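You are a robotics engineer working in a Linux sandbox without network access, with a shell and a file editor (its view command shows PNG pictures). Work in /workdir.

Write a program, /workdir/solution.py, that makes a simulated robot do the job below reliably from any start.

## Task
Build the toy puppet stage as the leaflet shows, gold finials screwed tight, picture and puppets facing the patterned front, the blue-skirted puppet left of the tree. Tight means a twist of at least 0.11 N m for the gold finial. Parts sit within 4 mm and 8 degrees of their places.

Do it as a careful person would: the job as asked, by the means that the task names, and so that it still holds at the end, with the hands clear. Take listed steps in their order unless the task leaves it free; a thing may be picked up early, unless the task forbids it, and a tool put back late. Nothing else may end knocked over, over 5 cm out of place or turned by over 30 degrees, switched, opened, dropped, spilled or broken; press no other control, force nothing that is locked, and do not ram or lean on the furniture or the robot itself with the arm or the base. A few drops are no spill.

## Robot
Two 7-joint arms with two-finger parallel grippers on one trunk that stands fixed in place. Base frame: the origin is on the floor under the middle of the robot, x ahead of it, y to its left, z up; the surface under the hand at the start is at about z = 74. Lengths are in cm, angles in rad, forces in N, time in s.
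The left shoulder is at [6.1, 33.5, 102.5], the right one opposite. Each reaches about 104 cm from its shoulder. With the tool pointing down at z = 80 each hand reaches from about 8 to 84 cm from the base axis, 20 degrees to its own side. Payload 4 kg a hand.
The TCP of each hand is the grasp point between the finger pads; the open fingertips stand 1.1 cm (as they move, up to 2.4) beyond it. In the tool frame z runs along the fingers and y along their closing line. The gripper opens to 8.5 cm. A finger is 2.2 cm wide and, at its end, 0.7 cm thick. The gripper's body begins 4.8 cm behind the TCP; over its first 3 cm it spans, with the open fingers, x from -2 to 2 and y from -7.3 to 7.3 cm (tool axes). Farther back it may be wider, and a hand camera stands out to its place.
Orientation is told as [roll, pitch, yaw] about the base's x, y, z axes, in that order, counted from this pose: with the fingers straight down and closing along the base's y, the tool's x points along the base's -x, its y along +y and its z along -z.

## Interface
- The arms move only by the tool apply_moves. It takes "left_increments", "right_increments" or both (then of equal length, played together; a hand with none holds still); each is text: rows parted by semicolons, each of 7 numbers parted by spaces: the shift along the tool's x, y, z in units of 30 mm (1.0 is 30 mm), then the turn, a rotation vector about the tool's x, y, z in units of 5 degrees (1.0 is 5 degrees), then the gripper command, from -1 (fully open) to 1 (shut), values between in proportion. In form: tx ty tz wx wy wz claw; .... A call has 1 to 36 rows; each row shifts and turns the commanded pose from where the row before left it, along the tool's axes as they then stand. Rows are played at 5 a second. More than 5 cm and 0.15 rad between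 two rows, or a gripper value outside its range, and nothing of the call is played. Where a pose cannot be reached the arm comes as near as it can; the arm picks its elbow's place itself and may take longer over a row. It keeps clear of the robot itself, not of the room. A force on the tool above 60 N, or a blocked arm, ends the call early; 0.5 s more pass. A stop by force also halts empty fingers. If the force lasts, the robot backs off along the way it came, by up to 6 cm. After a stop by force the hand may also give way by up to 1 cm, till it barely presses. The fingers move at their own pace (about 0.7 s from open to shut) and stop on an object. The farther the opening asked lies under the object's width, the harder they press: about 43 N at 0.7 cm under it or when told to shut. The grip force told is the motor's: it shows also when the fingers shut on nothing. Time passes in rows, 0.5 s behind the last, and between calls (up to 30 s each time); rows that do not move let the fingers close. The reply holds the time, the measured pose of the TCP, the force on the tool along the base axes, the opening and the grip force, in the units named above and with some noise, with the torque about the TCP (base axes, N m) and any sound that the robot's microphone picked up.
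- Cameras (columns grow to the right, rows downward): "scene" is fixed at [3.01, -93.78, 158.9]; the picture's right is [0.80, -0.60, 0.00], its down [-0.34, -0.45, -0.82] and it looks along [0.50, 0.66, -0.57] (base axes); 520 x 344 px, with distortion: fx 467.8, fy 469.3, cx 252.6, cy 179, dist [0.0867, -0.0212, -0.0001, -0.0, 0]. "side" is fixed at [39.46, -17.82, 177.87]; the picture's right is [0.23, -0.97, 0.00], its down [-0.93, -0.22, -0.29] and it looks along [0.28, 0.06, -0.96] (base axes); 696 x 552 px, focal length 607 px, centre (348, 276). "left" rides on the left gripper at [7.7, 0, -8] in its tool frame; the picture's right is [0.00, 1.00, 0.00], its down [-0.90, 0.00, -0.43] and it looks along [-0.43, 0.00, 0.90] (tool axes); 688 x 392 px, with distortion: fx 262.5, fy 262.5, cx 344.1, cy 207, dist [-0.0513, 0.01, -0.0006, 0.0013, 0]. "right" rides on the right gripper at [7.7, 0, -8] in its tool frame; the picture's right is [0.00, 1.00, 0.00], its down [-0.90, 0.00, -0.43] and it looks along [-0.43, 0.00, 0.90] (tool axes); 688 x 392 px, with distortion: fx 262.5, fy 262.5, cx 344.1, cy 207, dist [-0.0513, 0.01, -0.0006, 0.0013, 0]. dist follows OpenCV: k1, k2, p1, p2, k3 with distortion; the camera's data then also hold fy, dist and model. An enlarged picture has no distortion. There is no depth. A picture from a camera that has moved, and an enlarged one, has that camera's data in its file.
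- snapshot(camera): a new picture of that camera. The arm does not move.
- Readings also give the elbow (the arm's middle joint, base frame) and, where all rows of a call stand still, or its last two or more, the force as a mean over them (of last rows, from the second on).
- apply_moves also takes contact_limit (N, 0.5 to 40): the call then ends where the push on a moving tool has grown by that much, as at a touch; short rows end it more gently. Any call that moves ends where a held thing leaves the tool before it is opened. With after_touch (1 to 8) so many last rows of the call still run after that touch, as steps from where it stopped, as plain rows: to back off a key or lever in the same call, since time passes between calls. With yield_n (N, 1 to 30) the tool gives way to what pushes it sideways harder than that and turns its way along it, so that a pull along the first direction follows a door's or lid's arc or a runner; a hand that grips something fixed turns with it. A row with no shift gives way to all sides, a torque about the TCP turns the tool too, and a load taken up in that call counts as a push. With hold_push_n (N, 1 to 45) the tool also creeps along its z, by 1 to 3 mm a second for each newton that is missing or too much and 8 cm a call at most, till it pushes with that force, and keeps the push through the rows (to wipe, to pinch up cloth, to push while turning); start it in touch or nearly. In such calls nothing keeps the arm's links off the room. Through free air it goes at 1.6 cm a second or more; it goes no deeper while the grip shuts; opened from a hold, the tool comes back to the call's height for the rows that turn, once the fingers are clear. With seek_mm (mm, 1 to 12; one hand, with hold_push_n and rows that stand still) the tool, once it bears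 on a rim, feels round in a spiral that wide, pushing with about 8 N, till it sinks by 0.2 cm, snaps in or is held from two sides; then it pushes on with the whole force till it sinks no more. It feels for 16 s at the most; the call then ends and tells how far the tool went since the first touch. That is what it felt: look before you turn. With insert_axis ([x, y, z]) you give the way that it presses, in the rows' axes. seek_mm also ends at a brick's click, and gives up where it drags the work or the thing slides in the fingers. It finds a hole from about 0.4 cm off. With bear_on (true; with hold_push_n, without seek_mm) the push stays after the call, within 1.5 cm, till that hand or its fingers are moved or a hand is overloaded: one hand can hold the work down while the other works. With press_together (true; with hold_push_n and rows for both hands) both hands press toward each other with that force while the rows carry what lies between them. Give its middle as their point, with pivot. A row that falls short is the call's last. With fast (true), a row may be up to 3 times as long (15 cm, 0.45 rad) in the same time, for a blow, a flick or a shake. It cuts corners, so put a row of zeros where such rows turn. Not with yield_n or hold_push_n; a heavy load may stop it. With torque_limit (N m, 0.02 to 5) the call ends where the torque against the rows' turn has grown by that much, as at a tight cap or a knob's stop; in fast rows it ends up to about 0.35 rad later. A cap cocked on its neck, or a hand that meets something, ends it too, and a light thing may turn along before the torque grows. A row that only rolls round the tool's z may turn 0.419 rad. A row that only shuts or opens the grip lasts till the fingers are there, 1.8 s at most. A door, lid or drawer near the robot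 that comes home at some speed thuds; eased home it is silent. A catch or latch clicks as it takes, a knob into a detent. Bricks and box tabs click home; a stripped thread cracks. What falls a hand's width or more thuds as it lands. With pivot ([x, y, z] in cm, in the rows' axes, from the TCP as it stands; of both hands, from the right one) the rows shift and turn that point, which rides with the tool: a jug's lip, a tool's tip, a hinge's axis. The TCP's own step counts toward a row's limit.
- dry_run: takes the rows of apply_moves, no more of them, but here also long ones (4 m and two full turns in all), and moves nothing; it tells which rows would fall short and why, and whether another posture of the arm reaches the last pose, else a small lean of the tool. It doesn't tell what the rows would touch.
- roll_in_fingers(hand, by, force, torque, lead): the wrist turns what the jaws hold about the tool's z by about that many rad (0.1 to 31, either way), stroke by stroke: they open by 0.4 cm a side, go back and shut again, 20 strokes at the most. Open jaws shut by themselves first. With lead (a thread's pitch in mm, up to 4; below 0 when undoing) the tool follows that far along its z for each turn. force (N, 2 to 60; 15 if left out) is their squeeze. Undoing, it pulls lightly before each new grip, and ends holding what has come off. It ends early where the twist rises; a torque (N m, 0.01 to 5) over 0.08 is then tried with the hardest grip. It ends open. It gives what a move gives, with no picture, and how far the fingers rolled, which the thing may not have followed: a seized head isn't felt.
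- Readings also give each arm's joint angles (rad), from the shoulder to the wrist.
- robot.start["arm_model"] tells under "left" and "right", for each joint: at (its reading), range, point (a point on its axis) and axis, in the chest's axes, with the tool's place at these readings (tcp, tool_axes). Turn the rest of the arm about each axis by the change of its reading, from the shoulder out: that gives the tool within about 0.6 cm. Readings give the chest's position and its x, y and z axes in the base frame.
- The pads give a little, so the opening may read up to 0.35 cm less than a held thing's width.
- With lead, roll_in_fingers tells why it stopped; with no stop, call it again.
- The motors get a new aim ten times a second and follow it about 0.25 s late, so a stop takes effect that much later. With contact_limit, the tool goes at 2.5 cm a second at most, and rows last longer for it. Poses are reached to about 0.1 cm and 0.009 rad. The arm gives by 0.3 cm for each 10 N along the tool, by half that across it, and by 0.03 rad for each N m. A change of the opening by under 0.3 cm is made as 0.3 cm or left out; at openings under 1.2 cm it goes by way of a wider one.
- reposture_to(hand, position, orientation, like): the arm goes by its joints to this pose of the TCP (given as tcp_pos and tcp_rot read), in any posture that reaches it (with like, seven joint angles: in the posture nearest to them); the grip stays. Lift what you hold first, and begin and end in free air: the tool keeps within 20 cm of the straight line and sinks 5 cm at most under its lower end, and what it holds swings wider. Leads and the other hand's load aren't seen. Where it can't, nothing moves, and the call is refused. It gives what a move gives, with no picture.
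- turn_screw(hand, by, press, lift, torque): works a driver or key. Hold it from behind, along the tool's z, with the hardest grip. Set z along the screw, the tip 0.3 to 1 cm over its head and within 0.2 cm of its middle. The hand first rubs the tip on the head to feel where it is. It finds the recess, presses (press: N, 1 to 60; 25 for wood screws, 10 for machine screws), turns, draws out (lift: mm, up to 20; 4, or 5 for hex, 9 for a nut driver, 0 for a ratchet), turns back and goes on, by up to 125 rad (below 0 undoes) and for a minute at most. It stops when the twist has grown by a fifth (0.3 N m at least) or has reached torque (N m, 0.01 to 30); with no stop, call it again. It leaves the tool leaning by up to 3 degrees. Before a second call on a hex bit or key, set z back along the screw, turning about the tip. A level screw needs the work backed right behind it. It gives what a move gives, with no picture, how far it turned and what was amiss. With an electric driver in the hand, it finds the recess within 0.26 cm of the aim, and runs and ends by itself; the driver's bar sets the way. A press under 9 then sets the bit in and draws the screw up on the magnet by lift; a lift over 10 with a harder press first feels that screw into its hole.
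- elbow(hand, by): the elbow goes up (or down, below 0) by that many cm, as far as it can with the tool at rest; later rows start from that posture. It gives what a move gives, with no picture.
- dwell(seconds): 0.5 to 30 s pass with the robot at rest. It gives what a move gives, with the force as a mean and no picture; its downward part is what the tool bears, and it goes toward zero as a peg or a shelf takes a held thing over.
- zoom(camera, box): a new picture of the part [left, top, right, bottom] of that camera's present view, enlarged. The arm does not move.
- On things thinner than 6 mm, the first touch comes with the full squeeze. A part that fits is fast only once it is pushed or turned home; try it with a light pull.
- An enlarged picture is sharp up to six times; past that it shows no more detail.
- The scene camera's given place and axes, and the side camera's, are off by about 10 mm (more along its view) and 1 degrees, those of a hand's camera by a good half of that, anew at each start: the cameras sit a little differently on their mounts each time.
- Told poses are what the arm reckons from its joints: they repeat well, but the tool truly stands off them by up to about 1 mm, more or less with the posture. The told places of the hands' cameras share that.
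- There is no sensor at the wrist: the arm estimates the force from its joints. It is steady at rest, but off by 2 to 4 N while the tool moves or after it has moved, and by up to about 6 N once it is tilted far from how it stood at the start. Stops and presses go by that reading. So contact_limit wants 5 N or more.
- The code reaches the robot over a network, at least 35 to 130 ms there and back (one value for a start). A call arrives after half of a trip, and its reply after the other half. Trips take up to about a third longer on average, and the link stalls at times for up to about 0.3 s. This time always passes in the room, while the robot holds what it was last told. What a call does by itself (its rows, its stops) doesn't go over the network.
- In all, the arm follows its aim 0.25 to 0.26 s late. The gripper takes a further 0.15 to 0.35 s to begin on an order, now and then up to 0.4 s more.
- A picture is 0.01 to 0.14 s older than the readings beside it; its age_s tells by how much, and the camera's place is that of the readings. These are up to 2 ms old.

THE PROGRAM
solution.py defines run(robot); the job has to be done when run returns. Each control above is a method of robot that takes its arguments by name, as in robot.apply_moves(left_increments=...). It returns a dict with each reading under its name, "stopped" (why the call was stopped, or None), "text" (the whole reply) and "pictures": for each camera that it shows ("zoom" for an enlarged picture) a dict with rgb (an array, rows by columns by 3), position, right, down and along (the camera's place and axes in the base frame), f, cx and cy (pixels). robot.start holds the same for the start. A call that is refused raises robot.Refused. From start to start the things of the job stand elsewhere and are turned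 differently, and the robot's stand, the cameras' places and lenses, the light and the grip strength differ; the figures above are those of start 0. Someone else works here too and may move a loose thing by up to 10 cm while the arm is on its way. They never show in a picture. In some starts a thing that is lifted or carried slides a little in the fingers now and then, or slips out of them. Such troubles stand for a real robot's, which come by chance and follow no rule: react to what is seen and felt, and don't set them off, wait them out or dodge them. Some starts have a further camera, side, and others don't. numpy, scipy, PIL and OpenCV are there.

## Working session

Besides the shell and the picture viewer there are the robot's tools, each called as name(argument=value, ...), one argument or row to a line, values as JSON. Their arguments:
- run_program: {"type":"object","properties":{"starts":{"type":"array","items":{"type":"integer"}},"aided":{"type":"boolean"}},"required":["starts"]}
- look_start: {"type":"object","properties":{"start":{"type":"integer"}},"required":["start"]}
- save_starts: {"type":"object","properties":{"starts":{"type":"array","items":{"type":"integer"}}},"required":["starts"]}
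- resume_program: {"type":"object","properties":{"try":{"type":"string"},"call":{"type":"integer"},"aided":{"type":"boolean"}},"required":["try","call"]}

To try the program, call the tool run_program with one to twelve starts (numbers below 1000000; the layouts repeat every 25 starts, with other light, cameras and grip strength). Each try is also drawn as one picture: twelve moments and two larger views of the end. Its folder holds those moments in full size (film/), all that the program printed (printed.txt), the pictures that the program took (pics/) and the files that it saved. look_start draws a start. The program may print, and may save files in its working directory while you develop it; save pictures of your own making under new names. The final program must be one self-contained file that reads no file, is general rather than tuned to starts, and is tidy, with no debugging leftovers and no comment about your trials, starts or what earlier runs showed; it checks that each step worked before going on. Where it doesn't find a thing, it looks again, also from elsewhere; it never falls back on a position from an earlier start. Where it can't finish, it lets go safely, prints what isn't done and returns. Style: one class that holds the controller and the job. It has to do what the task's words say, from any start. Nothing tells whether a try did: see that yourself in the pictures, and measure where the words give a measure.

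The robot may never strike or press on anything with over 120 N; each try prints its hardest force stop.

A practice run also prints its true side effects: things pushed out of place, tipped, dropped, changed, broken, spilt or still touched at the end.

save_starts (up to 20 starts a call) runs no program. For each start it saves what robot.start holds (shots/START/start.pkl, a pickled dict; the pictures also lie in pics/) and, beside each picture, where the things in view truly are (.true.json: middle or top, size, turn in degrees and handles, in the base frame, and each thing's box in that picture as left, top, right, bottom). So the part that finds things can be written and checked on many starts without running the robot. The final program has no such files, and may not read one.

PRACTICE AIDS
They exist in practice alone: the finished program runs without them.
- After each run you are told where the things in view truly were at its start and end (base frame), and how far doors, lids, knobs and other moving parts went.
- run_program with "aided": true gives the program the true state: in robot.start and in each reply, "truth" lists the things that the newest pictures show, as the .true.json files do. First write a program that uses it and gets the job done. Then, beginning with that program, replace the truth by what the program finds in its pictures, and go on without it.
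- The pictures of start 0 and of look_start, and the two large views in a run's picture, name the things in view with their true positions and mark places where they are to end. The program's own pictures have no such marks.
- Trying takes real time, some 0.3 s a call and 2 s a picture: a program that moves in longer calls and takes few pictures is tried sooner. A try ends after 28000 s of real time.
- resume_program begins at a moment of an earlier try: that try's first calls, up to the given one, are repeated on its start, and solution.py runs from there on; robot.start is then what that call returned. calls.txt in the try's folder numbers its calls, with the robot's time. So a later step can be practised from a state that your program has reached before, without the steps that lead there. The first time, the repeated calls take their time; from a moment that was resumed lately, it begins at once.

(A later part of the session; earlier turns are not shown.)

```bash
cd /workdir; ls; ls work work/src; wc -l work/src/*.py; cat work/mk.sh; cat solution.py
```

```text
pics
runs
shots
solution.py
start0
work
work:
R_post.npy
__pycache__
arm.py
cal0.py
cal_start0.npy
dev.py
devrun.py
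ed.py
entries.py
m.png
m0.txt
m1.png
m1.txt
m2.png
m_blue.png
m_fini.png
m_gabl.png
m_post.png
mk.sh
mock.py
mont.py
mount1.pkl
mount12.pkl
mount3.pkl
mount7.pkl
o1.txt
o2.txt
off.py
ov.py
pupdata.pkl
resid.py
side0.png
side12.png
side18.png
side24.png
side6.png
slides.py
src
src_020
src_025
src_029
src_030
src_032
stage.py
summ.py
summ.txt
t.py
t1.py
t2.py
t3.py
t4.py
t5.py
t6.py
t7.py
t8.py
tight.py

work/src:
a_geometry.py
b_kit.py
c_seeing.py
d_arm.py
e_plan.py
f_job.py
   212 work/src/a_geometry.py
   124 work/src/b_kit.py
   376 work/src/c_seeing.py
   180 work/src/d_arm.py
   187 work/src/e_plan.py
  1102 work/src/f_job.py
  2181 total
#!/bin/sh
cd /workdir/work; python - <<'PY'
import glob
open('stage.py','w').write('\n\n'.join(open(f).read().strip('\n')+'\n' for f in sorted(glob.glob('src/*.py'))).replace('\n\n\n    # ----','\n\n    # ----'))
PY
import sys; sys.path.insert(0,'/workdir/work')
from devrun import *
def run(robot):
    b=start(robot,checkpoint='034_start228/c295')
    def go():
        h='right'; a=b.arms[h]; q0=b.joints(h); q1=np.array([0,q0[1],0,q0[3],0,1.647,1.273]); print(q0)
        for n in (12,):
          for q in np.linspace(q0,q1,n+1)[1:]:
            T=forward(a,q)[0]; t=b.state['time']
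            try:
                b.call('reposture_to',hand=h,position=T[:3,3].tolist(),like=q.tolist(),orientation=Rotation.from_matrix(T[:3,:3]@TOOL_DOWN).as_euler('xyz').tolist())
                print('want',q.round(2),'got',b.joints(h).round(2),T[:3,3].round(0),'%.1f s'%(b.state['time']-t),b.state['stopped'])
            except robot.Refused as e: print('refused',q.round(2),T[:3,3].round(0),e)
    guarded(go)
```

```bash
cd /workdir/work; cat src/a_geometry.py src/b_kit.py
```

```text
"""Builds the toy puppet stage in the order of its leaflet.

Every part is modelled as a few coloured convex pieces. A colour template finds a part in the
hand cameras' pictures and a fit of its outline measures it. While one hand holds a part over
its place, the other looks at both from two sides, so that only their offset has to be right.

Lengths are in cm. Poses are 4 x 4 matrices. A part's x points to its back, y to the left, z up.
"""
import contextlib
import itertools
from types import SimpleNamespace as Record

import cv2
import numpy as np
from numpy.linalg import inv, norm
from scipy.spatial import ConvexHull
from scipy.spatial.transform import Rotation

HANDS = ("left", "right")
OTHER = {"left": "right", "right": "left"}
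X, Y, Z = np.eye(3)
TOOL_DOWN = np.diag([-1.0, 1.0, -1.0])
TABLE_Z = 74.0


# ---------------------------------------------------------------------------------- poses

def turn(vector):
    return cv2.Rodrigues(np.asarray(vector, float))[0]


def turn_of(matrix):
    sine = (matrix[[2, 0, 1], [1, 2, 0]] - matrix[[1, 2, 0], [2, 0, 1]]) / 2
    cosine = (np.trace(matrix[:3, :3]) - 1) / 2
    if cosine < -0.99:
        return Rotation.from_matrix(matrix[:3, :3]).as_rotvec()
    return unit(sine) * np.arctan2(norm(sine), cosine)


def unit(vectors):
    return vectors / (norm(vectors, axis=-1, keepdims=True) + 1e-12)


def square_to(axis):
    """Two directions at right angles to an axis and to each other."""
    first = np.cross(axis, (0.6, 0.48, 0.64))
    return unit(np.array([first, np.cross(axis, first)]))


def pose(position=(0, 0, 0), rotation=np.eye(3)):
    result = np.eye(4)
    result[:3, :3], result[:3, 3] = rotation, position
    return result


def shifted(frame, offset):
    return pose(offset) @ frame


def place(frame, points):
    return np.asarray(points, float) @ frame[:3, :3].T + frame[:3, 3]


def about(point, vector):
    """The motion that turns by a rotation vector about a point."""
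    rotation = turn(vector)
    return pose(point - rotation @ point, rotation)


def between(first, second, share):
    step = turn_of(first[:3, :3].T @ second[:3, :3])
    return pose(first[:3, 3] + share * (second[:3, 3] - first[:3, 3]),
                first[:3, :3] @ turn(share * step))


def apart(first, second):
    """The distance and the angle between poses."""
    cosine = (np.sum(first[..., :3, :3] * second[..., :3, :3], axis=(-1, -2)) - 1) / 2
    return norm(first[..., :3, 3] - second[..., :3, 3], axis=-1), np.arccos(np.clip(cosine, -1, 1))


def line(first, second, step=1.5, twist=0.07):
    """Poses on the straight way from one pose to another, without the first."""
    length, angle = apart(first, second)
    count = int(max(length / step, angle / twist)) + 1
    return [between(first, second, (k + 1) / count) for k in range(count)]


def heading(frame):
    return np.arctan2(frame[1, 0] - frame[0, 1], frame[0, 0] + frame[1, 1])


def upright(frame):
    return pose(frame[:3, 3], turn(heading(frame) * Z))


def facing_as(frame, model):
    """A pose, turned about its own z until it faces as another does."""
    return frame @ pose(rotation=turn(-heading(inv(model) @ frame) * Z))


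def spaced(reach, step):
    count = int(round(reach / step))
    return np.arange(-count, count + 1) * step


def grid(*axes):
    return np.stack(np.meshgrid(*axes, indexing="ij"), -1).reshape(-1, len(axes)).astype(float)


# --------------------------------------------------------------------------------- shapes

def block(x, y, z):
    """Corners of a box; a single number is a half width."""
    return grid(*[(-side, side) if np.isscalar(side) else side for side in (x, y, z)])


def lathe(profile, squash=1.0, shift=(0, 0, 0), count=16):
    """A body of revolution about z from (radius, height) pairs."""
    angles = np.arange(count) * 2 * np.pi / count
    ring = np.c_[squash * np.cos(angles), np.sin(angles), 0 * angles] * (1 + 3.3 / count ** 2)
    return np.vstack([radius * ring + height * Z for radius, height in profile]) + shift


def plate(x, outline):
    """A prism along x from the (y, z) outline of its left half."""
    return np.array([(depth, side * y, z) for depth in x for y, z in outline for side in (1, -1)])


def limb(start, end, radius):
    ring = lathe([(radius, 0)], count=8)[:, :2] @ square_to(np.subtract(end, start))
    return np.vstack([ring + start, ring + end])


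def piece(colour, points, role="solid", rounding=(0, 0, 0)):
    """A convex piece: a "solid", the mouth of a "hole" in that colour, or a "vague" pattern."""
    return Record(colour=colour, points=points, role=role, rounding=rounding)


def shape(pieces, grain, **traits):
    """Gathers the faces and edges of a part's pieces. grain is the size of its details."""
    faces, starts, edges = [], [], []
    for index, item in enumerate(pieces):
        hull = ConvexHull(item.points)
        _, distinct = np.unique(hull.equations.round(5) + 0.0, axis=0, return_index=True)
        starts.append(len(faces))
        faces.extend(hull.equations[distinct])
        for one, neighbours in enumerate(hull.neighbors):
            for corner, two in enumerate(neighbours):
                if one < two and norm(hull.equations[one] - hull.equations[two]) > 1e-5:
                    ends = item.points[np.delete(hull.simplices[one], corner)]
                    edges.append(np.r_[ends.ravel(), hull.equations[[one, two]].ravel(), index])
    edges = np.array(edges)
    corners = np.vstack([item.points for item in pieces])
    low, high = corners.min(0), corners.max(0)
    skin = np.vstack([np.linspace(edge[:3], edge[3:6], int(norm(edge[:3] - edge[3:6]) / 1.2) + 2)
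                      for edge in edges])
    return Record(
        skin=skin[np.unique((skin / 0.7).round(), axis=0, return_index=True)[1]],
        faces=np.array(faces), starts=np.array(starts), ends=edges[:, :6].reshape(-1, 2, 3),
        sides=edges[:, 6:14].reshape(-1, 2, 4), owner=edges[:, 14].astype(int),
        colour=np.array([list(COLOURS).index(item.colour) for item in pieces]),
        hole=np.array([item.role == "hole" for item in pieces]),
        vague=np.array([item.role == "vague" for item in pieces]),
        rounding=np.array([item.rounding for item in pieces]),
        low=np.array([item.points.min(0) for item in pieces]),
        high=np.array([item.points.max(0) for item in pieces]),
        corners=corners[ConvexHull(corners).vertices], middle=(low + high) / 2,
        radius=norm(high - low) / 2, grain=grain, **traits)


def resting(form, rotation):
    """The pose of a turned shape that rests on the height 0, with its middle over the origin."""
    lowest = ((form.corners - form.middle) @ rotation[2]).min()
    return pose(-lowest * Z, rotation) @ pose(-form.middle)


def cast(form, origin, rays):
    """How far unit rays go before they meet a shape, and which piece they meet."""
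    slope = rays @ form.faces[:, :3].T + 1e-12
    reach = -(form.faces[:, :3] @ origin + form.faces[:, 3]) / slope
    enter = np.maximum.reduceat(np.where(slope < 0, reach, -np.inf), form.starts, axis=1)
    leave = np.minimum.reduceat(np.where(slope > 0, reach, np.inf), form.starts, axis=1)
    enter[(enter > leave) | (enter < 0)] = np.inf
    return enter.min(1), enter.argmin(1)


def distance(form, points):
    """A close lower bound of the points' distances from a shape."""
    heights = points @ form.faces[:, :3].T + form.faces[:, 3]
    by_faces = np.maximum.reduceat(heights, form.starts, axis=1)
    outside = np.maximum(form.low - points[:, None], points[:, None] - form.high)
    by_boxes = norm(np.maximum(outside, 0), axis=2)
    return np.where(by_faces > 0, np.maximum(by_faces, by_boxes), by_faces).min(1)


# log(red / green), log(green / blue) and log(brightness) against the table: means, spreads
COLOURS = {
    "red": ((0.75, 0.08, -0.45), (0.22, 0.18, 0.6)),
    "gold": ((0.17, 0.67, -0.2), (0.08, 0.22, 0.6)),
    "wood": ((0.12, 0.25, -0.05), (0.055, 0.09, 0.65)),
    "brown": ((0.235, 0.13, -0.45), (0.065, 0.08, 0.55)),
    "umber": ((0.3, 0.33, -0.9), (0.1, 0.15, 0.55)),
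    "black": ((0.05, 0.05, -1.2), (0.1, 0.16, 0.35)),
    "green": ((-0.33, 0.28, -0.65), (0.14, 0.13, 0.55)),
    "lime": ((-0.18, 0.37, 0.15), (0.06, 0.14, 0.55)),
    "cream": ((0.0, 0.05, 0.35), (0.04, 0.06, 0.28)),
    "blue": ((-0.14, -0.28, -0.4), (0.09, 0.12, 0.5)),
    "paper": ((-0.06, -0.08, 0.65), (0.06, 0.09, 0.19)),
    "ink": ((0.15, 0.03, -0.65), (0.09, 0.1, 0.35)),
}
TONE, SPREAD = np.array(list(COLOURS.values()), np.float32).transpose(1, 0, 2)
# ------------------------------------------------------------------------------------ kit

FILM = 0.004
ROUND, ROUND_SIDES = (0.13, 0.13, 0.13), (0.13, 0.13, 0)
SIDES = (1, -1)
POST_AT, STUD_AT = (4.2, 12.5), (4.2, 12.56)
TRESTLE_AT = (-3.8, 9.2)
FIGURE_STEP = 5.65
FLUTES, THREAD, PITCH = 10, 6 * 2 * np.pi, 0.08
BOARD_HEIGHT = {"floor": 2.4, "post holder": 2.2, "figure holder": 2.2}


def floor_shape():
    sockets = [block(a, b, (0, 2 * FILM)) + (at[0], side * at[1], 0) for side in SIDES
               for at, a, b in ((POST_AT, 0.65, 0.65), (TRESTLE_AT, 1.05, 0.55))]
    return shape([piece("umber", block(7, 14.8, (-2.4, 0))),
                  piece("brown", block(7, 14.8, (0, FILM)))]
                 + [piece("brown", mouth, "hole") for mouth in sockets], 1.2, turns=24)


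def holder_shape(depth, width):
    return shape([piece("wood", block(depth / 2, width / 2, (-2.2, 0)))], 1.2, turns=24)


def leaflet_shape():
    lean = pose(0.6 * Z, turn(np.radians(29) * Y))
    prints = [block((-FILM, 0), y, z) for y, z in (((-17.3, -2.9), (1.55, 8.35)),
                                                   ((6.7, 13.5), (2.8, 9)))]
    return shape([piece("paper", place(lean, block((0, 0.3), 21, (0, 29.8))))]
                 + [piece("ink", place(lean, patch)) for patch in prints], 1.5, turns=36)


def post_shape():
    bands = [piece("gold", block(1 + FILM, 1 + FILM, z), rounding=ROUND_SIDES)
             for z in ((0.65, 1.85), (13.15, 14.35))]
    stud = piece("gold", lathe([(0.24, 15), (0.24, 17.66), (0.13, 17.8)],
                               shift=(POST_AT[1] - STUD_AT[1]) * Y, count=12))
    diamond = plate((-1 - FILM, 1 + FILM), [(0, -0.52), (0.52, 0), (0, 0.52)])
    diamonds = [piece("gold", diamond + z * Z) for z in 3.1 + 2.2 * np.arange(5)]
    groove = piece("red", block(0.3, (1, 1 + 2 * FILM), (2, 13)), "hole")
    return shape([piece("red", block(1, 1, (0, 15)), rounding=ROUND),
                  piece("wood", block(0.6, 0.6, (-1.7, 0))), stud, groove, *bands, *diamonds],
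                 0.4, turns=36)


def backdrop_shape():
    board = plate((-0.25, 0.25), [(11.75, 0), (12.05, 0.3), (12.05, 14.8)])
    paints = [("red", 11.67, (4, 14.55), "solid"), ("cream", 10.7, (4, 13.6), "solid"),
              ("green", 11.67, (0.27, 4), "solid"), ("green", 11.8, (3.4, 5.3), "vague")]
    return shape([piece("wood", board)]
                 + [piece(colour, block((-0.25 - (k + 1) * FILM, -0.25), y, z), role)
                    for k, (colour, y, z, role) in enumerate(paints)], 0.6, turns=48)


def gable_shape():
    crest = plate((-0.65, 0.65), [(8.6, 1.6), (7.4, 2.25), (0.2, 5.4)])
    holes = [piece("red", block(0.27, 0.27, (1.6, 1.6 + FILM)) + side * STUD_AT[1] * Y, "hole")
             for side in SIDES]
    return shape([piece("red", block(1, 13.7, (0, 1.6)), rounding=ROUND), piece("gold", crest),
                  *holes], 0.6, turns=48)


def finial_shape():
    body = lathe([(0.92, 0), (1.245, 0.33), (1.245, 1.44), (0.1, 2.9)])
    return shape([piece("gold", body)], 0.3, turns=12)


def trestle_shape():
    horns = [block(sorted((side * 0.95, side * 2.2)), 0.7, (0, 4.2)) for side in SIDES]
    caps = [block(sorted((side * (0.95 - FILM), side * (2.2 + FILM))), 0.7 + FILM,
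                  (3.75, 4.2 + FILM)) for side in SIDES]
    return shape([piece("black", block(2.2, 0.7, (0, 2.4)), rounding=ROUND),
                  piece("wood", block(1, 0.5, (-1.7, 0)))]
                 + [piece("black", horn, rounding=ROUND) for horn in horns]
                 + [piece("gold", cap, rounding=ROUND) for cap in caps], 0.35, turns=16)


def trunk_shape():
    angles = np.linspace(-1, 1, 9) * np.arcsin(1.4 / 1.65)
    body = np.array([(side * 1.65 * np.cos(a), y, 1.65 * np.sin(a))
                     for side in SIDES for a in angles for y in (-8.45, 8.45)])
    ends = [piece("wood", block(0.9, sorted((side * 8.45, side * 9.9)), 0.9), rounding=[0.06] * 3)
            for side in SIDES]
    holes = [piece("lime", lathe([(0.34, 1.4), (0.34, 1.4 + FILM)], shift=k * FIGURE_STEP * Y,
                                 count=12), "hole") for k in (-1, 0, 1)]
    return shape([piece("lime", body), *ends, *holes], 0.6, turns=36)


def pin():
    return piece("gold", lathe([(0.18, -1.77), (0.3, -1.6), (0.3, 0)], count=12))


def puppet_shape(skirt, skin):
    pairs = []
    for side in SIDES:
        elbow = (0, side * 1.55, 3.17)
        pairs += [piece(skin, limb((0, side, 4.7), elbow, 0.27)),
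                  piece("gold", limb(elbow, (-0.97, side * 0.77, 2.78), 0.18)),
                  piece("gold", limb((0.25, side * 0.6, 5.9), (0.25, side * 0.6, 6.9), 0.28))]
    return shape([piece(skirt, lathe([(1.33, 0), (0.86, 2.85)], count=12)),
                  piece("gold", lathe([(0.83, 2.85), (0.83, 3.25)], count=12)),
                  piece("black", lathe([(0.8, 3.25), (1, 4.4), (0.55, 4.9)], 0.78, count=12)),
                  piece(skin, lathe([(0.45, 4.9), (0.76, 5.9), (0.76, 6.9)], 1.1, -0.05 * X, 12)),
                  piece(skin, limb((-0.75, 0, 6.6), (-1.2, 0, 6.1), 0.15)),
                  piece("black", lathe([(0.35, 5.6), (0.72, 6.2), (0.72, 6.9)], 1, 0.38 * X, 12)),
                  piece("gold", lathe([(0.92, 6.9), (0.85, 7.7), (0.2, 8.8)], count=12)),
                  pin(), *pairs], 0.35, turns=24)


def tree_shape():
    rim = [(1.7, 0), (2.8, 2.7), (2.6, 4.2), (0.85, 8.0), (0.02, 9.4)]
    leaf = [(1.47, 0.25), (2.42, 2.8), (2.27, 4.1), (0.6, 7.9), (0.02, 8.9)]
    return shape([piece("gold", plate((-0.3, 0.3), rim)),
                  piece("green", plate((-0.3 - FILM, 0.3 + FILM), leaf)), pin()], 0.4, turns=24)


SHAPES = {
    "floor": floor_shape(), "post holder": holder_shape(16, 17),
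    "figure holder": holder_shape(15.5, 26), "leaflet": leaflet_shape(),
    "post": post_shape(), "backdrop": backdrop_shape(),
    "gable": gable_shape(), "finial": finial_shape(), "trestle": trestle_shape(),
    "trunk": trunk_shape(), "tree": tree_shape(), "blue puppet": puppet_shape("blue", "cream"),
    "red puppet": puppet_shape("brown", "red"),
}
```

```bash
cd /workdir/work; cat src/c_seeing.py
```

```text
# --------------------------------------------------------------------------------- seeing

def tones(colours):
    logs = np.log(colours + 0.06)
    return np.stack([logs[..., 0] - logs[..., 1], logs[..., 1] - logs[..., 2], logs.mean(-1)], -1)


def likeness(tone, colour):
    """From 0 to 1: how well tones suit a colour."""
    misfit = (((tone - TONE[colour]) / SPREAD[colour]) ** 2).sum(-1)
    return 1 / (1 + (misfit / 3.5) ** 3)


def camera_of(picture):
    axes = np.transpose([picture["right"], picture["down"], picture["along"]])
    return pose(picture["position"], Rotation.from_matrix(axes).as_matrix())


def project(view, points):
    """Column, row and depth of points in a picture."""
    local = (points - view.pose[:3, 3]) @ view.pose[:3, :3]
    depth = local[..., 2]
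    scale = view.f / np.maximum(depth, 0.5)
    return local[..., 0] * scale + view.cx, local[..., 1] * scale + view.cy, depth


def rays_of(view, columns, rows):
    local = np.c_[(columns - view.cx) / view.f, (rows - view.cy) / view.f, np.ones(len(rows))]
    return unit(local) @ view.pose[:3, :3].T


def pixels(view, points):
    """The pixels that points fall on, and whether the picture shows them past the robot."""
    column, row, depth = project(view, points)
    height, width = view.cover.shape
    inside = (column > 3) & (column < width - 4) & (row > 3) & (row < height - 4) & (depth > 2)
    row, column = (np.where(inside, value + 0.5, 0).astype(int) for value in (row, column))
    return row, column, inside & (view.cover[row, column] > depth)


def table_grey(view, rgb):
    """The bare table's colour, which all colours in that camera's pictures are taken against."""
    row, column, seen = pixels(view, grid(np.arange(52, 80), np.arange(-50, 35), [TABLE_Z]))
    colours = np.float64(rgb[row[seen], column[seen]])
    tint = np.ptp(np.log(colours + 10), axis=1)
    return np.median(colours[tint <= np.median(tint)], 0)


def ball_depth(eye, rays, balls):
    """How far rays go before they meet one of the robot's balls."""
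    centres, radii = np.float32(balls[:, :3] - eye), np.float32(balls[:, 3] * 1.1 + 0.1)
    span, middle = norm(centres, axis=1), unit(rays.mean(0))
    cone = np.arccos(np.clip((rays @ middle).min(), -1, 1))
    near = (span > radii + 1.2) & (np.arccos(np.clip(unit(centres) @ middle, -1, 1))
                                   < cone + 1.6 * radii / span)
    along = np.float32(rays) @ centres[near].T
    met = (along > 0) & (along ** 2 > (span ** 2 - radii ** 2)[near])
    return np.where(met, along, np.inf).min(1, initial=np.inf)


def robot_cover(view, balls, size):
    """The depth at which the robot's own links block each pixel."""
    rows, columns = (np.arange(2, side, 5) for side in size)
    rays = rays_of(view, *grid(rows, columns).T[::-1])
    depth = ball_depth(view.pose[:3, 3], rays, balls) * (rays @ view.pose[:3, 2])
    return cv2.resize(np.float32(depth.reshape(len(rows), -1)), size[::-1],
                      interpolation=cv2.INTER_NEAREST)


def colour_maps(view):
    if view.maps is None:
        tone = tones(cv2.GaussianBlur(view.image, (0, 0), 0.7))
        view.maps = np.array([likeness(tone, k) for k in range(len(COLOURS))], np.float16)
    return view.maps


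def template(form, frame, view, level=None, count=160):
    """Points of a part's look from a camera: in its colours within, not in them just outside.

    Whatever lies under the height `level` is taken as hidden in a socket.
    """
    eye = view.pose[:3, 3]
    ahead = unit(place(frame, form.middle) - eye)
    across = unit(np.cross(ahead, Z + 0.01 * X))
    lens = Record(pose=pose(eye, np.c_[across, np.cross(ahead, across), ahead]), cx=0, cy=0,
                  f=norm(place(frame, form.middle) - eye) / form.grain)
    column, row, _ = project(lens, place(frame, form.corners))
    axes = [np.arange(max(v.min(), -45) - 1.5, min(v.max(), 45) + 2) for v in (column, row)]
    size = [len(axis) for axis in axes]
    rays = rays_of(lens, *grid(*axes).T)
    depth, hit = cast(form, place(inv(frame), eye), rays @ frame[:3, :3])
    inside = np.isfinite(depth)
    depth[~inside] = 0
    if level is not None:
        inside &= eye[2] + rays[:, 2] * depth > level
    colour = np.where(inside, form.colour[hit] + 1, 0)
    near_colour, near_depth = (
        cv2.dilate((value * inside).astype(np.float32).reshape(size), np.ones((3, 3))).ravel()
        for value in (colour, depth))
    colour = np.where(inside, colour, near_colour).astype(int) - 1
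    inner = inside & ~form.hole[hit]
    weight = np.where(inner, np.maximum(np.bincount(colour[inner], minlength=len(COLOURS)),
                                        10)[colour] ** -0.4, 0)
    ring = ~inside & (colour >= 0)
    weight = weight / (weight.sum() + 1e-9) - 0.7 * ring / max(ring.sum(), 1)
    order = np.lexsort((np.random.default_rng(0).random(len(weight)), weight))
    total = np.cumsum(np.abs(weight[order]))
    picked = order[np.searchsorted(total, (np.arange(count) + 0.5) / count * total[-1])]
    points = eye + rays[picked] * np.where(inside, depth, near_depth)[picked, None]
    return Record(points=place(inv(frame), points), colour=colour[picked],
                  weight=np.sign(weight[picked]) * total[-1] / count)


def copies(frame, offsets):
    frames = np.repeat(frame[None], len(offsets), 0)
    frames[:, :3, 3] += offsets
    return frames


def agreement(views, templates, frames):
    """How well the pictures bear out each of several poses of a part: about 0 to 1."""
    score, shown = 0, 0
    for view, look in zip(views, templates):
        points = look.points @ frames[:, :3, :3].transpose(0, 2, 1) + frames[:, None, :3, 3]
        row, column, seen = pixels(view, points)
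        score = score + (colour_maps(view)[look.colour, row, column] * seen) @ look.weight
        shown = shown + seen @ np.maximum(look.weight, 0)
    return score / np.maximum(shown, 0.6)


def match(form, views, frames, shifts, axis, level=None):
    """The best pose among `frames` moved by `shifts`, refined by turning about `axis`."""
    def best_of(templates, trials):
        scores = agreement(views, templates, trials)
        return scores.max(), trials[scores.argmax()]

    def looks(frame):
        return [template(form, frame, view, level) for view in views]

    nearby = grid(spaced(2, 1), spaced(2, 1)) @ square_to(axis)
    found = sorted((best_of(looks(frame), copies(frame, shifts)) for frame in frames),
                   key=lambda entry: -entry[0])[:3]
    for k, (score, frame) in enumerate(found):
        for step in (0.7 * form.grain, 0.3 * form.grain):
            twists = spaced(2, 1) * step / form.radius * 1.5
            trials = [copies(about(place(frame, form.middle), twist * axis) @ frame,
                             nearby * step) for twist in twists]
            score, frame = best_of(looks(frame), np.vstack(trials))
        found[k] = score, frame
    return max(found, key=lambda entry: entry[0])


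def home_in(form, views, frame):
    """Improves a rough pose in all six freedoms, by the pictures' colours alone."""
    draws = np.random.default_rng(0).normal(size=(6, 300, 6)) * np.repeat([1, 1.5 / form.radius], 3)
    for steps in draws * np.geomspace(1, 0.2, 6)[:, None, None]:
        centred, looks = frame @ pose(form.middle), [template(form, frame, view) for view in views]
        trials = centred @ np.array([nudge(step) for step in steps]) @ pose(-form.middle)
        step = steps[np.argsort(-agreement(views, looks, trials))[:8]].mean(0)
        frame = centred @ nudge(step) @ pose(-form.middle)
    return frame


def heat_map(form, views, rest, places):
    """The turns of a resting part, and how well each suits the pictures at each of many places."""
    middle, yaws = places.mean(0), np.linspace(0, 2 * np.pi, form.turns, endpoint=False)
    frames, heat = [pose(rotation=turn(yaw * Z)) @ resting(form, rest) for yaw in yaws], []
    for frame in frames:
        looks = [template(form, shifted(frame, middle), view, None, 50) for view in views]
        heat.append(agreement(views, looks, copies(frame, places)))
    return frames, np.array(heat)


def likely_places(form, views, rest, places, count):
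    """The few of many places, each with a turn, that look most like a part resting there."""
    (frames, heat), peaks = heat_map(form, views, rest, places), []
    for _ in range(count):
        k, best = np.unravel_index(heat.argmax(), heat.shape)
        peaks.append(shifted(frames[k], places[best]))
        heat[:, norm(places - places[best], axis=1) < 4 + 0.3 * form.radius] = -9
    return peaks


def likely_turns(form, views, rests, places):
    """The ways in which a part may well lie near a known place."""
    options = [(row.max(), shifted(frame, places[row.argmax()])) for rest in rests
               for frame, row in zip(*heat_map(form, views, rest, places))]
    options.sort(key=lambda option: -option[0])
    return [frame for score, frame in options[:24] if score >= options[0][0] - 0.15]


def masked(view, parts):
    """A picture without the places that some parts take up in it."""
    cover = view.cover.copy()
    for part in parts:
        column, row, depth = project(view, place(part.pose, part.form.corners))
        if depth.min() > 2:
            cv2.fillConvexPoly(cover, cv2.convexHull(np.int32(np.c_[column, row] + 0.5)), 0)
    return Record(**{**vars(view), "cover": cover})


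def blocked(eye, points, parts, margin=0.2):
    """Which points a camera cannot see for the parts in front of them."""
    reach, rays = norm(points - eye, axis=1), unit(points - eye)
    hidden = np.zeros(len(points), bool)
    for part in parts:
        near = norm(np.cross(rays, place(part.pose, part.form.middle) - eye), axis=1)
        near = near < part.form.radius
        if near.any():
            depth, _ = cast(part.form, place(inv(part.pose), eye), rays[near] @ part.pose[:3, :3])
            hidden[near] |= depth < reach[near] - margin
    return hidden


def doubt(sights):
    """How unsure a point's place over the table is, when it is seen along some lines."""
    sights = np.reshape(sights, (-1, 3))
    known = np.diag([0.02, 0.02, 0.1]) + len(sights) * np.eye(3) - sights.T @ sights
    return np.sqrt(np.trace(inv(known)[:2, :2]))


def outline(part, view, parts):
    """Visible points of a part's outline, with the outward normal and inner colour of each."""
    form, eye = part.form, place(inv(part.pose), view.pose[:3, 3])
    facing = form.sides[..., :3] @ eye + form.sides[..., 3] > 0
    edges = np.flatnonzero(facing[:, 0] != facing[:, 1])
    start, span = form.ends[edges, 0], form.ends[edges, 1] - form.ends[edges, 0]
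    spacing = max(0.1, 5 * norm(eye - form.middle) / view.f)
    counts = np.ceil(norm(span, axis=1) / spacing).astype(int)
    of = np.repeat(np.arange(len(edges)), counts)
    share = (np.arange(len(of)) - (np.cumsum(counts) - counts)[of] + 0.5) / counts[of]
    points, owner = start[of] + share[:, None] * span[of], form.owner[edges][of]
    length = norm(np.cross(span[of], unit(points - eye)), axis=1) / counts[of]
    normal = unit(np.cross(span[of], points - eye))
    normal *= np.sign((normal * form.sides[edges, :, :3].sum(1)[of]).sum(1))[:, None]
    rounded = np.abs(normal) * form.rounding[owner]
    points -= normal * (rounded.sum(1) - norm(rounded, axis=1))[:, None]
    normal[form.hole[owner]] *= -1
    keep = np.flatnonzero(pixels(view, place(part.pose, points))[2] & (length > 0.02))
    keep = keep[~blocked(view.pose[:3, 3], place(part.pose, points[keep]), parts)]
    (depth, beside), (inner_depth, inner) = (
        cast(form, eye, unit(points[keep] + offset * normal[keep] - eye)) for offset in (0.07, -0.12))
    colour, hole = form.colour[owner[keep]], form.hole[owner[keep]] | form.hole[beside]
    seam = np.isfinite(depth) & ((form.colour[beside] == colour) & ~hole | form.vague[beside])
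    keep = keep[~seam & np.isfinite(inner_depth) & (form.colour[inner] == colour) & ~form.vague[inner]]
    return Record(points=place(part.pose, points[keep]), length=length[keep],
                  normal=normal[keep] @ part.pose[:3, :3].T, colour=form.colour[owner[keep]])


def find_edges(view, edge, reach):
    """Adds to each outline point the offsets and strengths of the three best edges near it."""
    column, row, depth = project(view, edge.points)
    normal = edge.normal @ view.pose[:3, :2]
    scale = view.f / (depth * norm(normal, axis=1))
    step = max(0.6, reach * np.median(scale) / 16)
    normal, offsets = unit(normal), spaced(20, 1) * step
    image = cv2.GaussianBlur(view.image, (0, 0), max(0.7, 0.6 * step))
    profile = 0
    for aside in (-2, 0, 2):
        at = [centre[:, None] + normal[:, k, None] * offsets + sign * aside * normal[:, 1 - k, None]
              for k, centre, sign in ((0, column, 1), (1, row, -1))]
        profile = profile + cv2.remap(image, *np.float32(at), cv2.INTER_LINEAR,
                                      borderMode=cv2.BORDER_REPLICATE) / 3
    slope = norm(profile[:, 2:] - profile[:, :-2], axis=2) / (profile[:, 1:-1].mean(2) + 0.3)
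    like = likeness(tones(profile), edge.colour[:, None])
    before, peak, after = slope[:, 1:-3], slope[:, 2:-2], slope[:, 3:-1]
    strength = np.tanh(peak / 0.25) * (0.1 + like[:, :-6]) * (1 - 0.6 * like[:, 6:])
    strength *= (peak > before) & (peak >= after)
    where = offsets[3:-3] + step * (after - before) / (2 * (2 * peak - before - after) + 1e-9)
    best = np.argsort(-strength, axis=1)[:, :3]
    edge.strength = np.take_along_axis(strength, best, 1)
    edge.offset = np.take_along_axis(where, best, 1) / scale[:, None] * (edge.strength > 0)
    edge.noise = np.hypot(0.02, 0.7 / scale)


def leverage(frame, edge):
    """How outline points move along their normals with a small motion of a frame."""
    arms = np.cross(edge.points - frame[:3, 3], edge.normal)
    return np.c_[edge.normal @ frame[:3, :3], arms @ frame[:3, :3]]


def nudge(step):
    return pose(step[:3], turn(step[3:]))


def in_view(part, view):
    column, row, depth = project(view, place(part.pose, part.form.middle))
    height, width = view.cover.shape
    margin = 1.5 * part.form.radius * view.f / max(depth - part.form.radius, 1)
    return -margin < column < width + margin and -margin < row < height + margin


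def fit(freedoms, views, parts, reaches=(0.45, 0.18), mounts=None):
    """Moves parts so that their outlines lie on the pictures' edges.

    `freedoms` holds (group, frame, spreads): how far a group of parts may move together along
    and about the frame's axes. Each picture may be a little off by itself; with `mounts`, the
    cameras' places on the hands are fitted too. A part's `fit` tells how much of its visible
    outline was found, and its `seen` how long that outline is.
    """
    groups, frames, spreads = (list(column) for column in zip(*freedoms))
    member = {part.name: [any(other is part for other in group) for group in groups]
              for part in parts}
    moving = [part for part in parts if any(member[part.name])]
    spreads += [(0.08,) * 3 + (0.0015,) * 3] * len(views)
    spreads += [(0.7,) * 3 + (0.015,) * 3] * (2 if mounts else 0)
    stiffness = np.ravel(spreads) ** -2.0
    moved = np.zeros(len(stiffness))
    for part in moving:
        part.fit = part.seen = 0.0
    for reach in reaches:
        edges = []
        for (v, view), (p, part) in itertools.product(enumerate(views), enumerate(moving)):
            edge = outline(part, view, parts) if in_view(part, view) else None
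            if edge and len(edge.points):
                find_edges(view, edge, reach)
                slopes = np.zeros((len(edge.points), len(spreads), 6))
                for g in np.flatnonzero(member[part.name]):
                    slopes[:, g] = leverage(frames[g], edge)
                slopes[:, len(groups) + v] = -leverage(view.pose, edge)
                if mounts:
                    slopes[:, HANDS.index(view.hand) - 2] = slopes[:, len(groups) + v]
                worth = edge.length * 2 / (1 + edge.length.sum() / 8)
                edges.append((slopes.reshape(len(slopes), -1), edge.offset, edge.strength,
                              edge.noise, edge.length, worth, np.full(len(slopes), p)))
        if not edges:
            return
        slopes, offset, strength, noise, length, worth, owner = map(np.concatenate, zip(*edges))
        step = np.zeros(len(stiffness))
        for blur in np.r_[reach * 0.6 * 0.72 ** np.arange(8), 0, 0]:
            width = np.hypot(blur, 1.5 * noise)[:, None]
            odds = strength * np.exp(-0.5 * ((offset - (slopes @ step)[:, None]) / width) ** 2)
            found = odds.sum(1) / (odds.sum(1) + 0.1)
            target = (odds * offset).sum(1) / (odds.sum(1) + 1e-12)
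            weighted = slopes.T * (found * worth / (noise ** 2 + (blur / 3) ** 2))
            step = np.linalg.solve(weighted @ slopes + np.diag(stiffness),
                                   weighted @ target - stiffness * moved)
        moved += step
        steps = step.reshape(-1, 6)
        for g, group in enumerate(groups):
            change = frames[g] @ nudge(steps[g]) @ inv(frames[g])
            frames[g] = change @ frames[g]
            for part in group:
                part.pose = change @ part.pose
        for p, part in enumerate(moving):
            part.seen = length[owner == p].sum()
            part.fit = (found * length)[owner == p].sum() / (part.seen + 1)
        for v, view in enumerate(views):
            shared = steps[HANDS.index(view.hand) - 2] if mounts else 0
            view.pose = view.pose @ nudge(steps[len(groups) + v] + shared)
        for k, hand in enumerate(HANDS if mounts else ()):
            mounts[hand] = mounts[hand] @ nudge(steps[k - 2])


def fluting(view, finial):
    """The ripple of light and shade round a finial's cone. Its phase turns with the flutes."""
    angles, radii = grid(np.arange(120) * np.pi / 60, np.linspace(0.4, 1.1, 12)).T
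    cone = np.c_[radii * np.cos(angles), radii * np.sin(angles), 3.03 - 1.275 * radii]
    row, column, _ = pixels(view, finial.pose[:3, 3] + cone)
    shade = np.log(view.image[row, column].sum(1) + 0.1).reshape(120, -1)
    return np.fft.fft(shade, axis=0)[FLUTES - 2:FLUTES + 3]


def borne_out(parts):
    """The share of some fitted parts' outlines that was found; middling if little was in view."""
    return (sum(part.fit * part.seen for part in parts) + 1.5) / (sum(part.seen for part in parts) + 3)


def trial(part, frame, spreads, views, parts, reaches):
    """A copy of a part, fitted from a guessed pose and given a score by outline and colours."""
    guess = Record(**{**vars(part), "pose": frame})
    others = [item for item in parts if item is not part]
    fit([([guess], *spreads)], [Record(**vars(view)) for view in views], others + [guess], reaches)
    looks = [template(part.form, guess.pose, view) for view in views]
    guess.score = guess.fit + agreement(views, looks, guess.pose[None])[0]
    return guess
```

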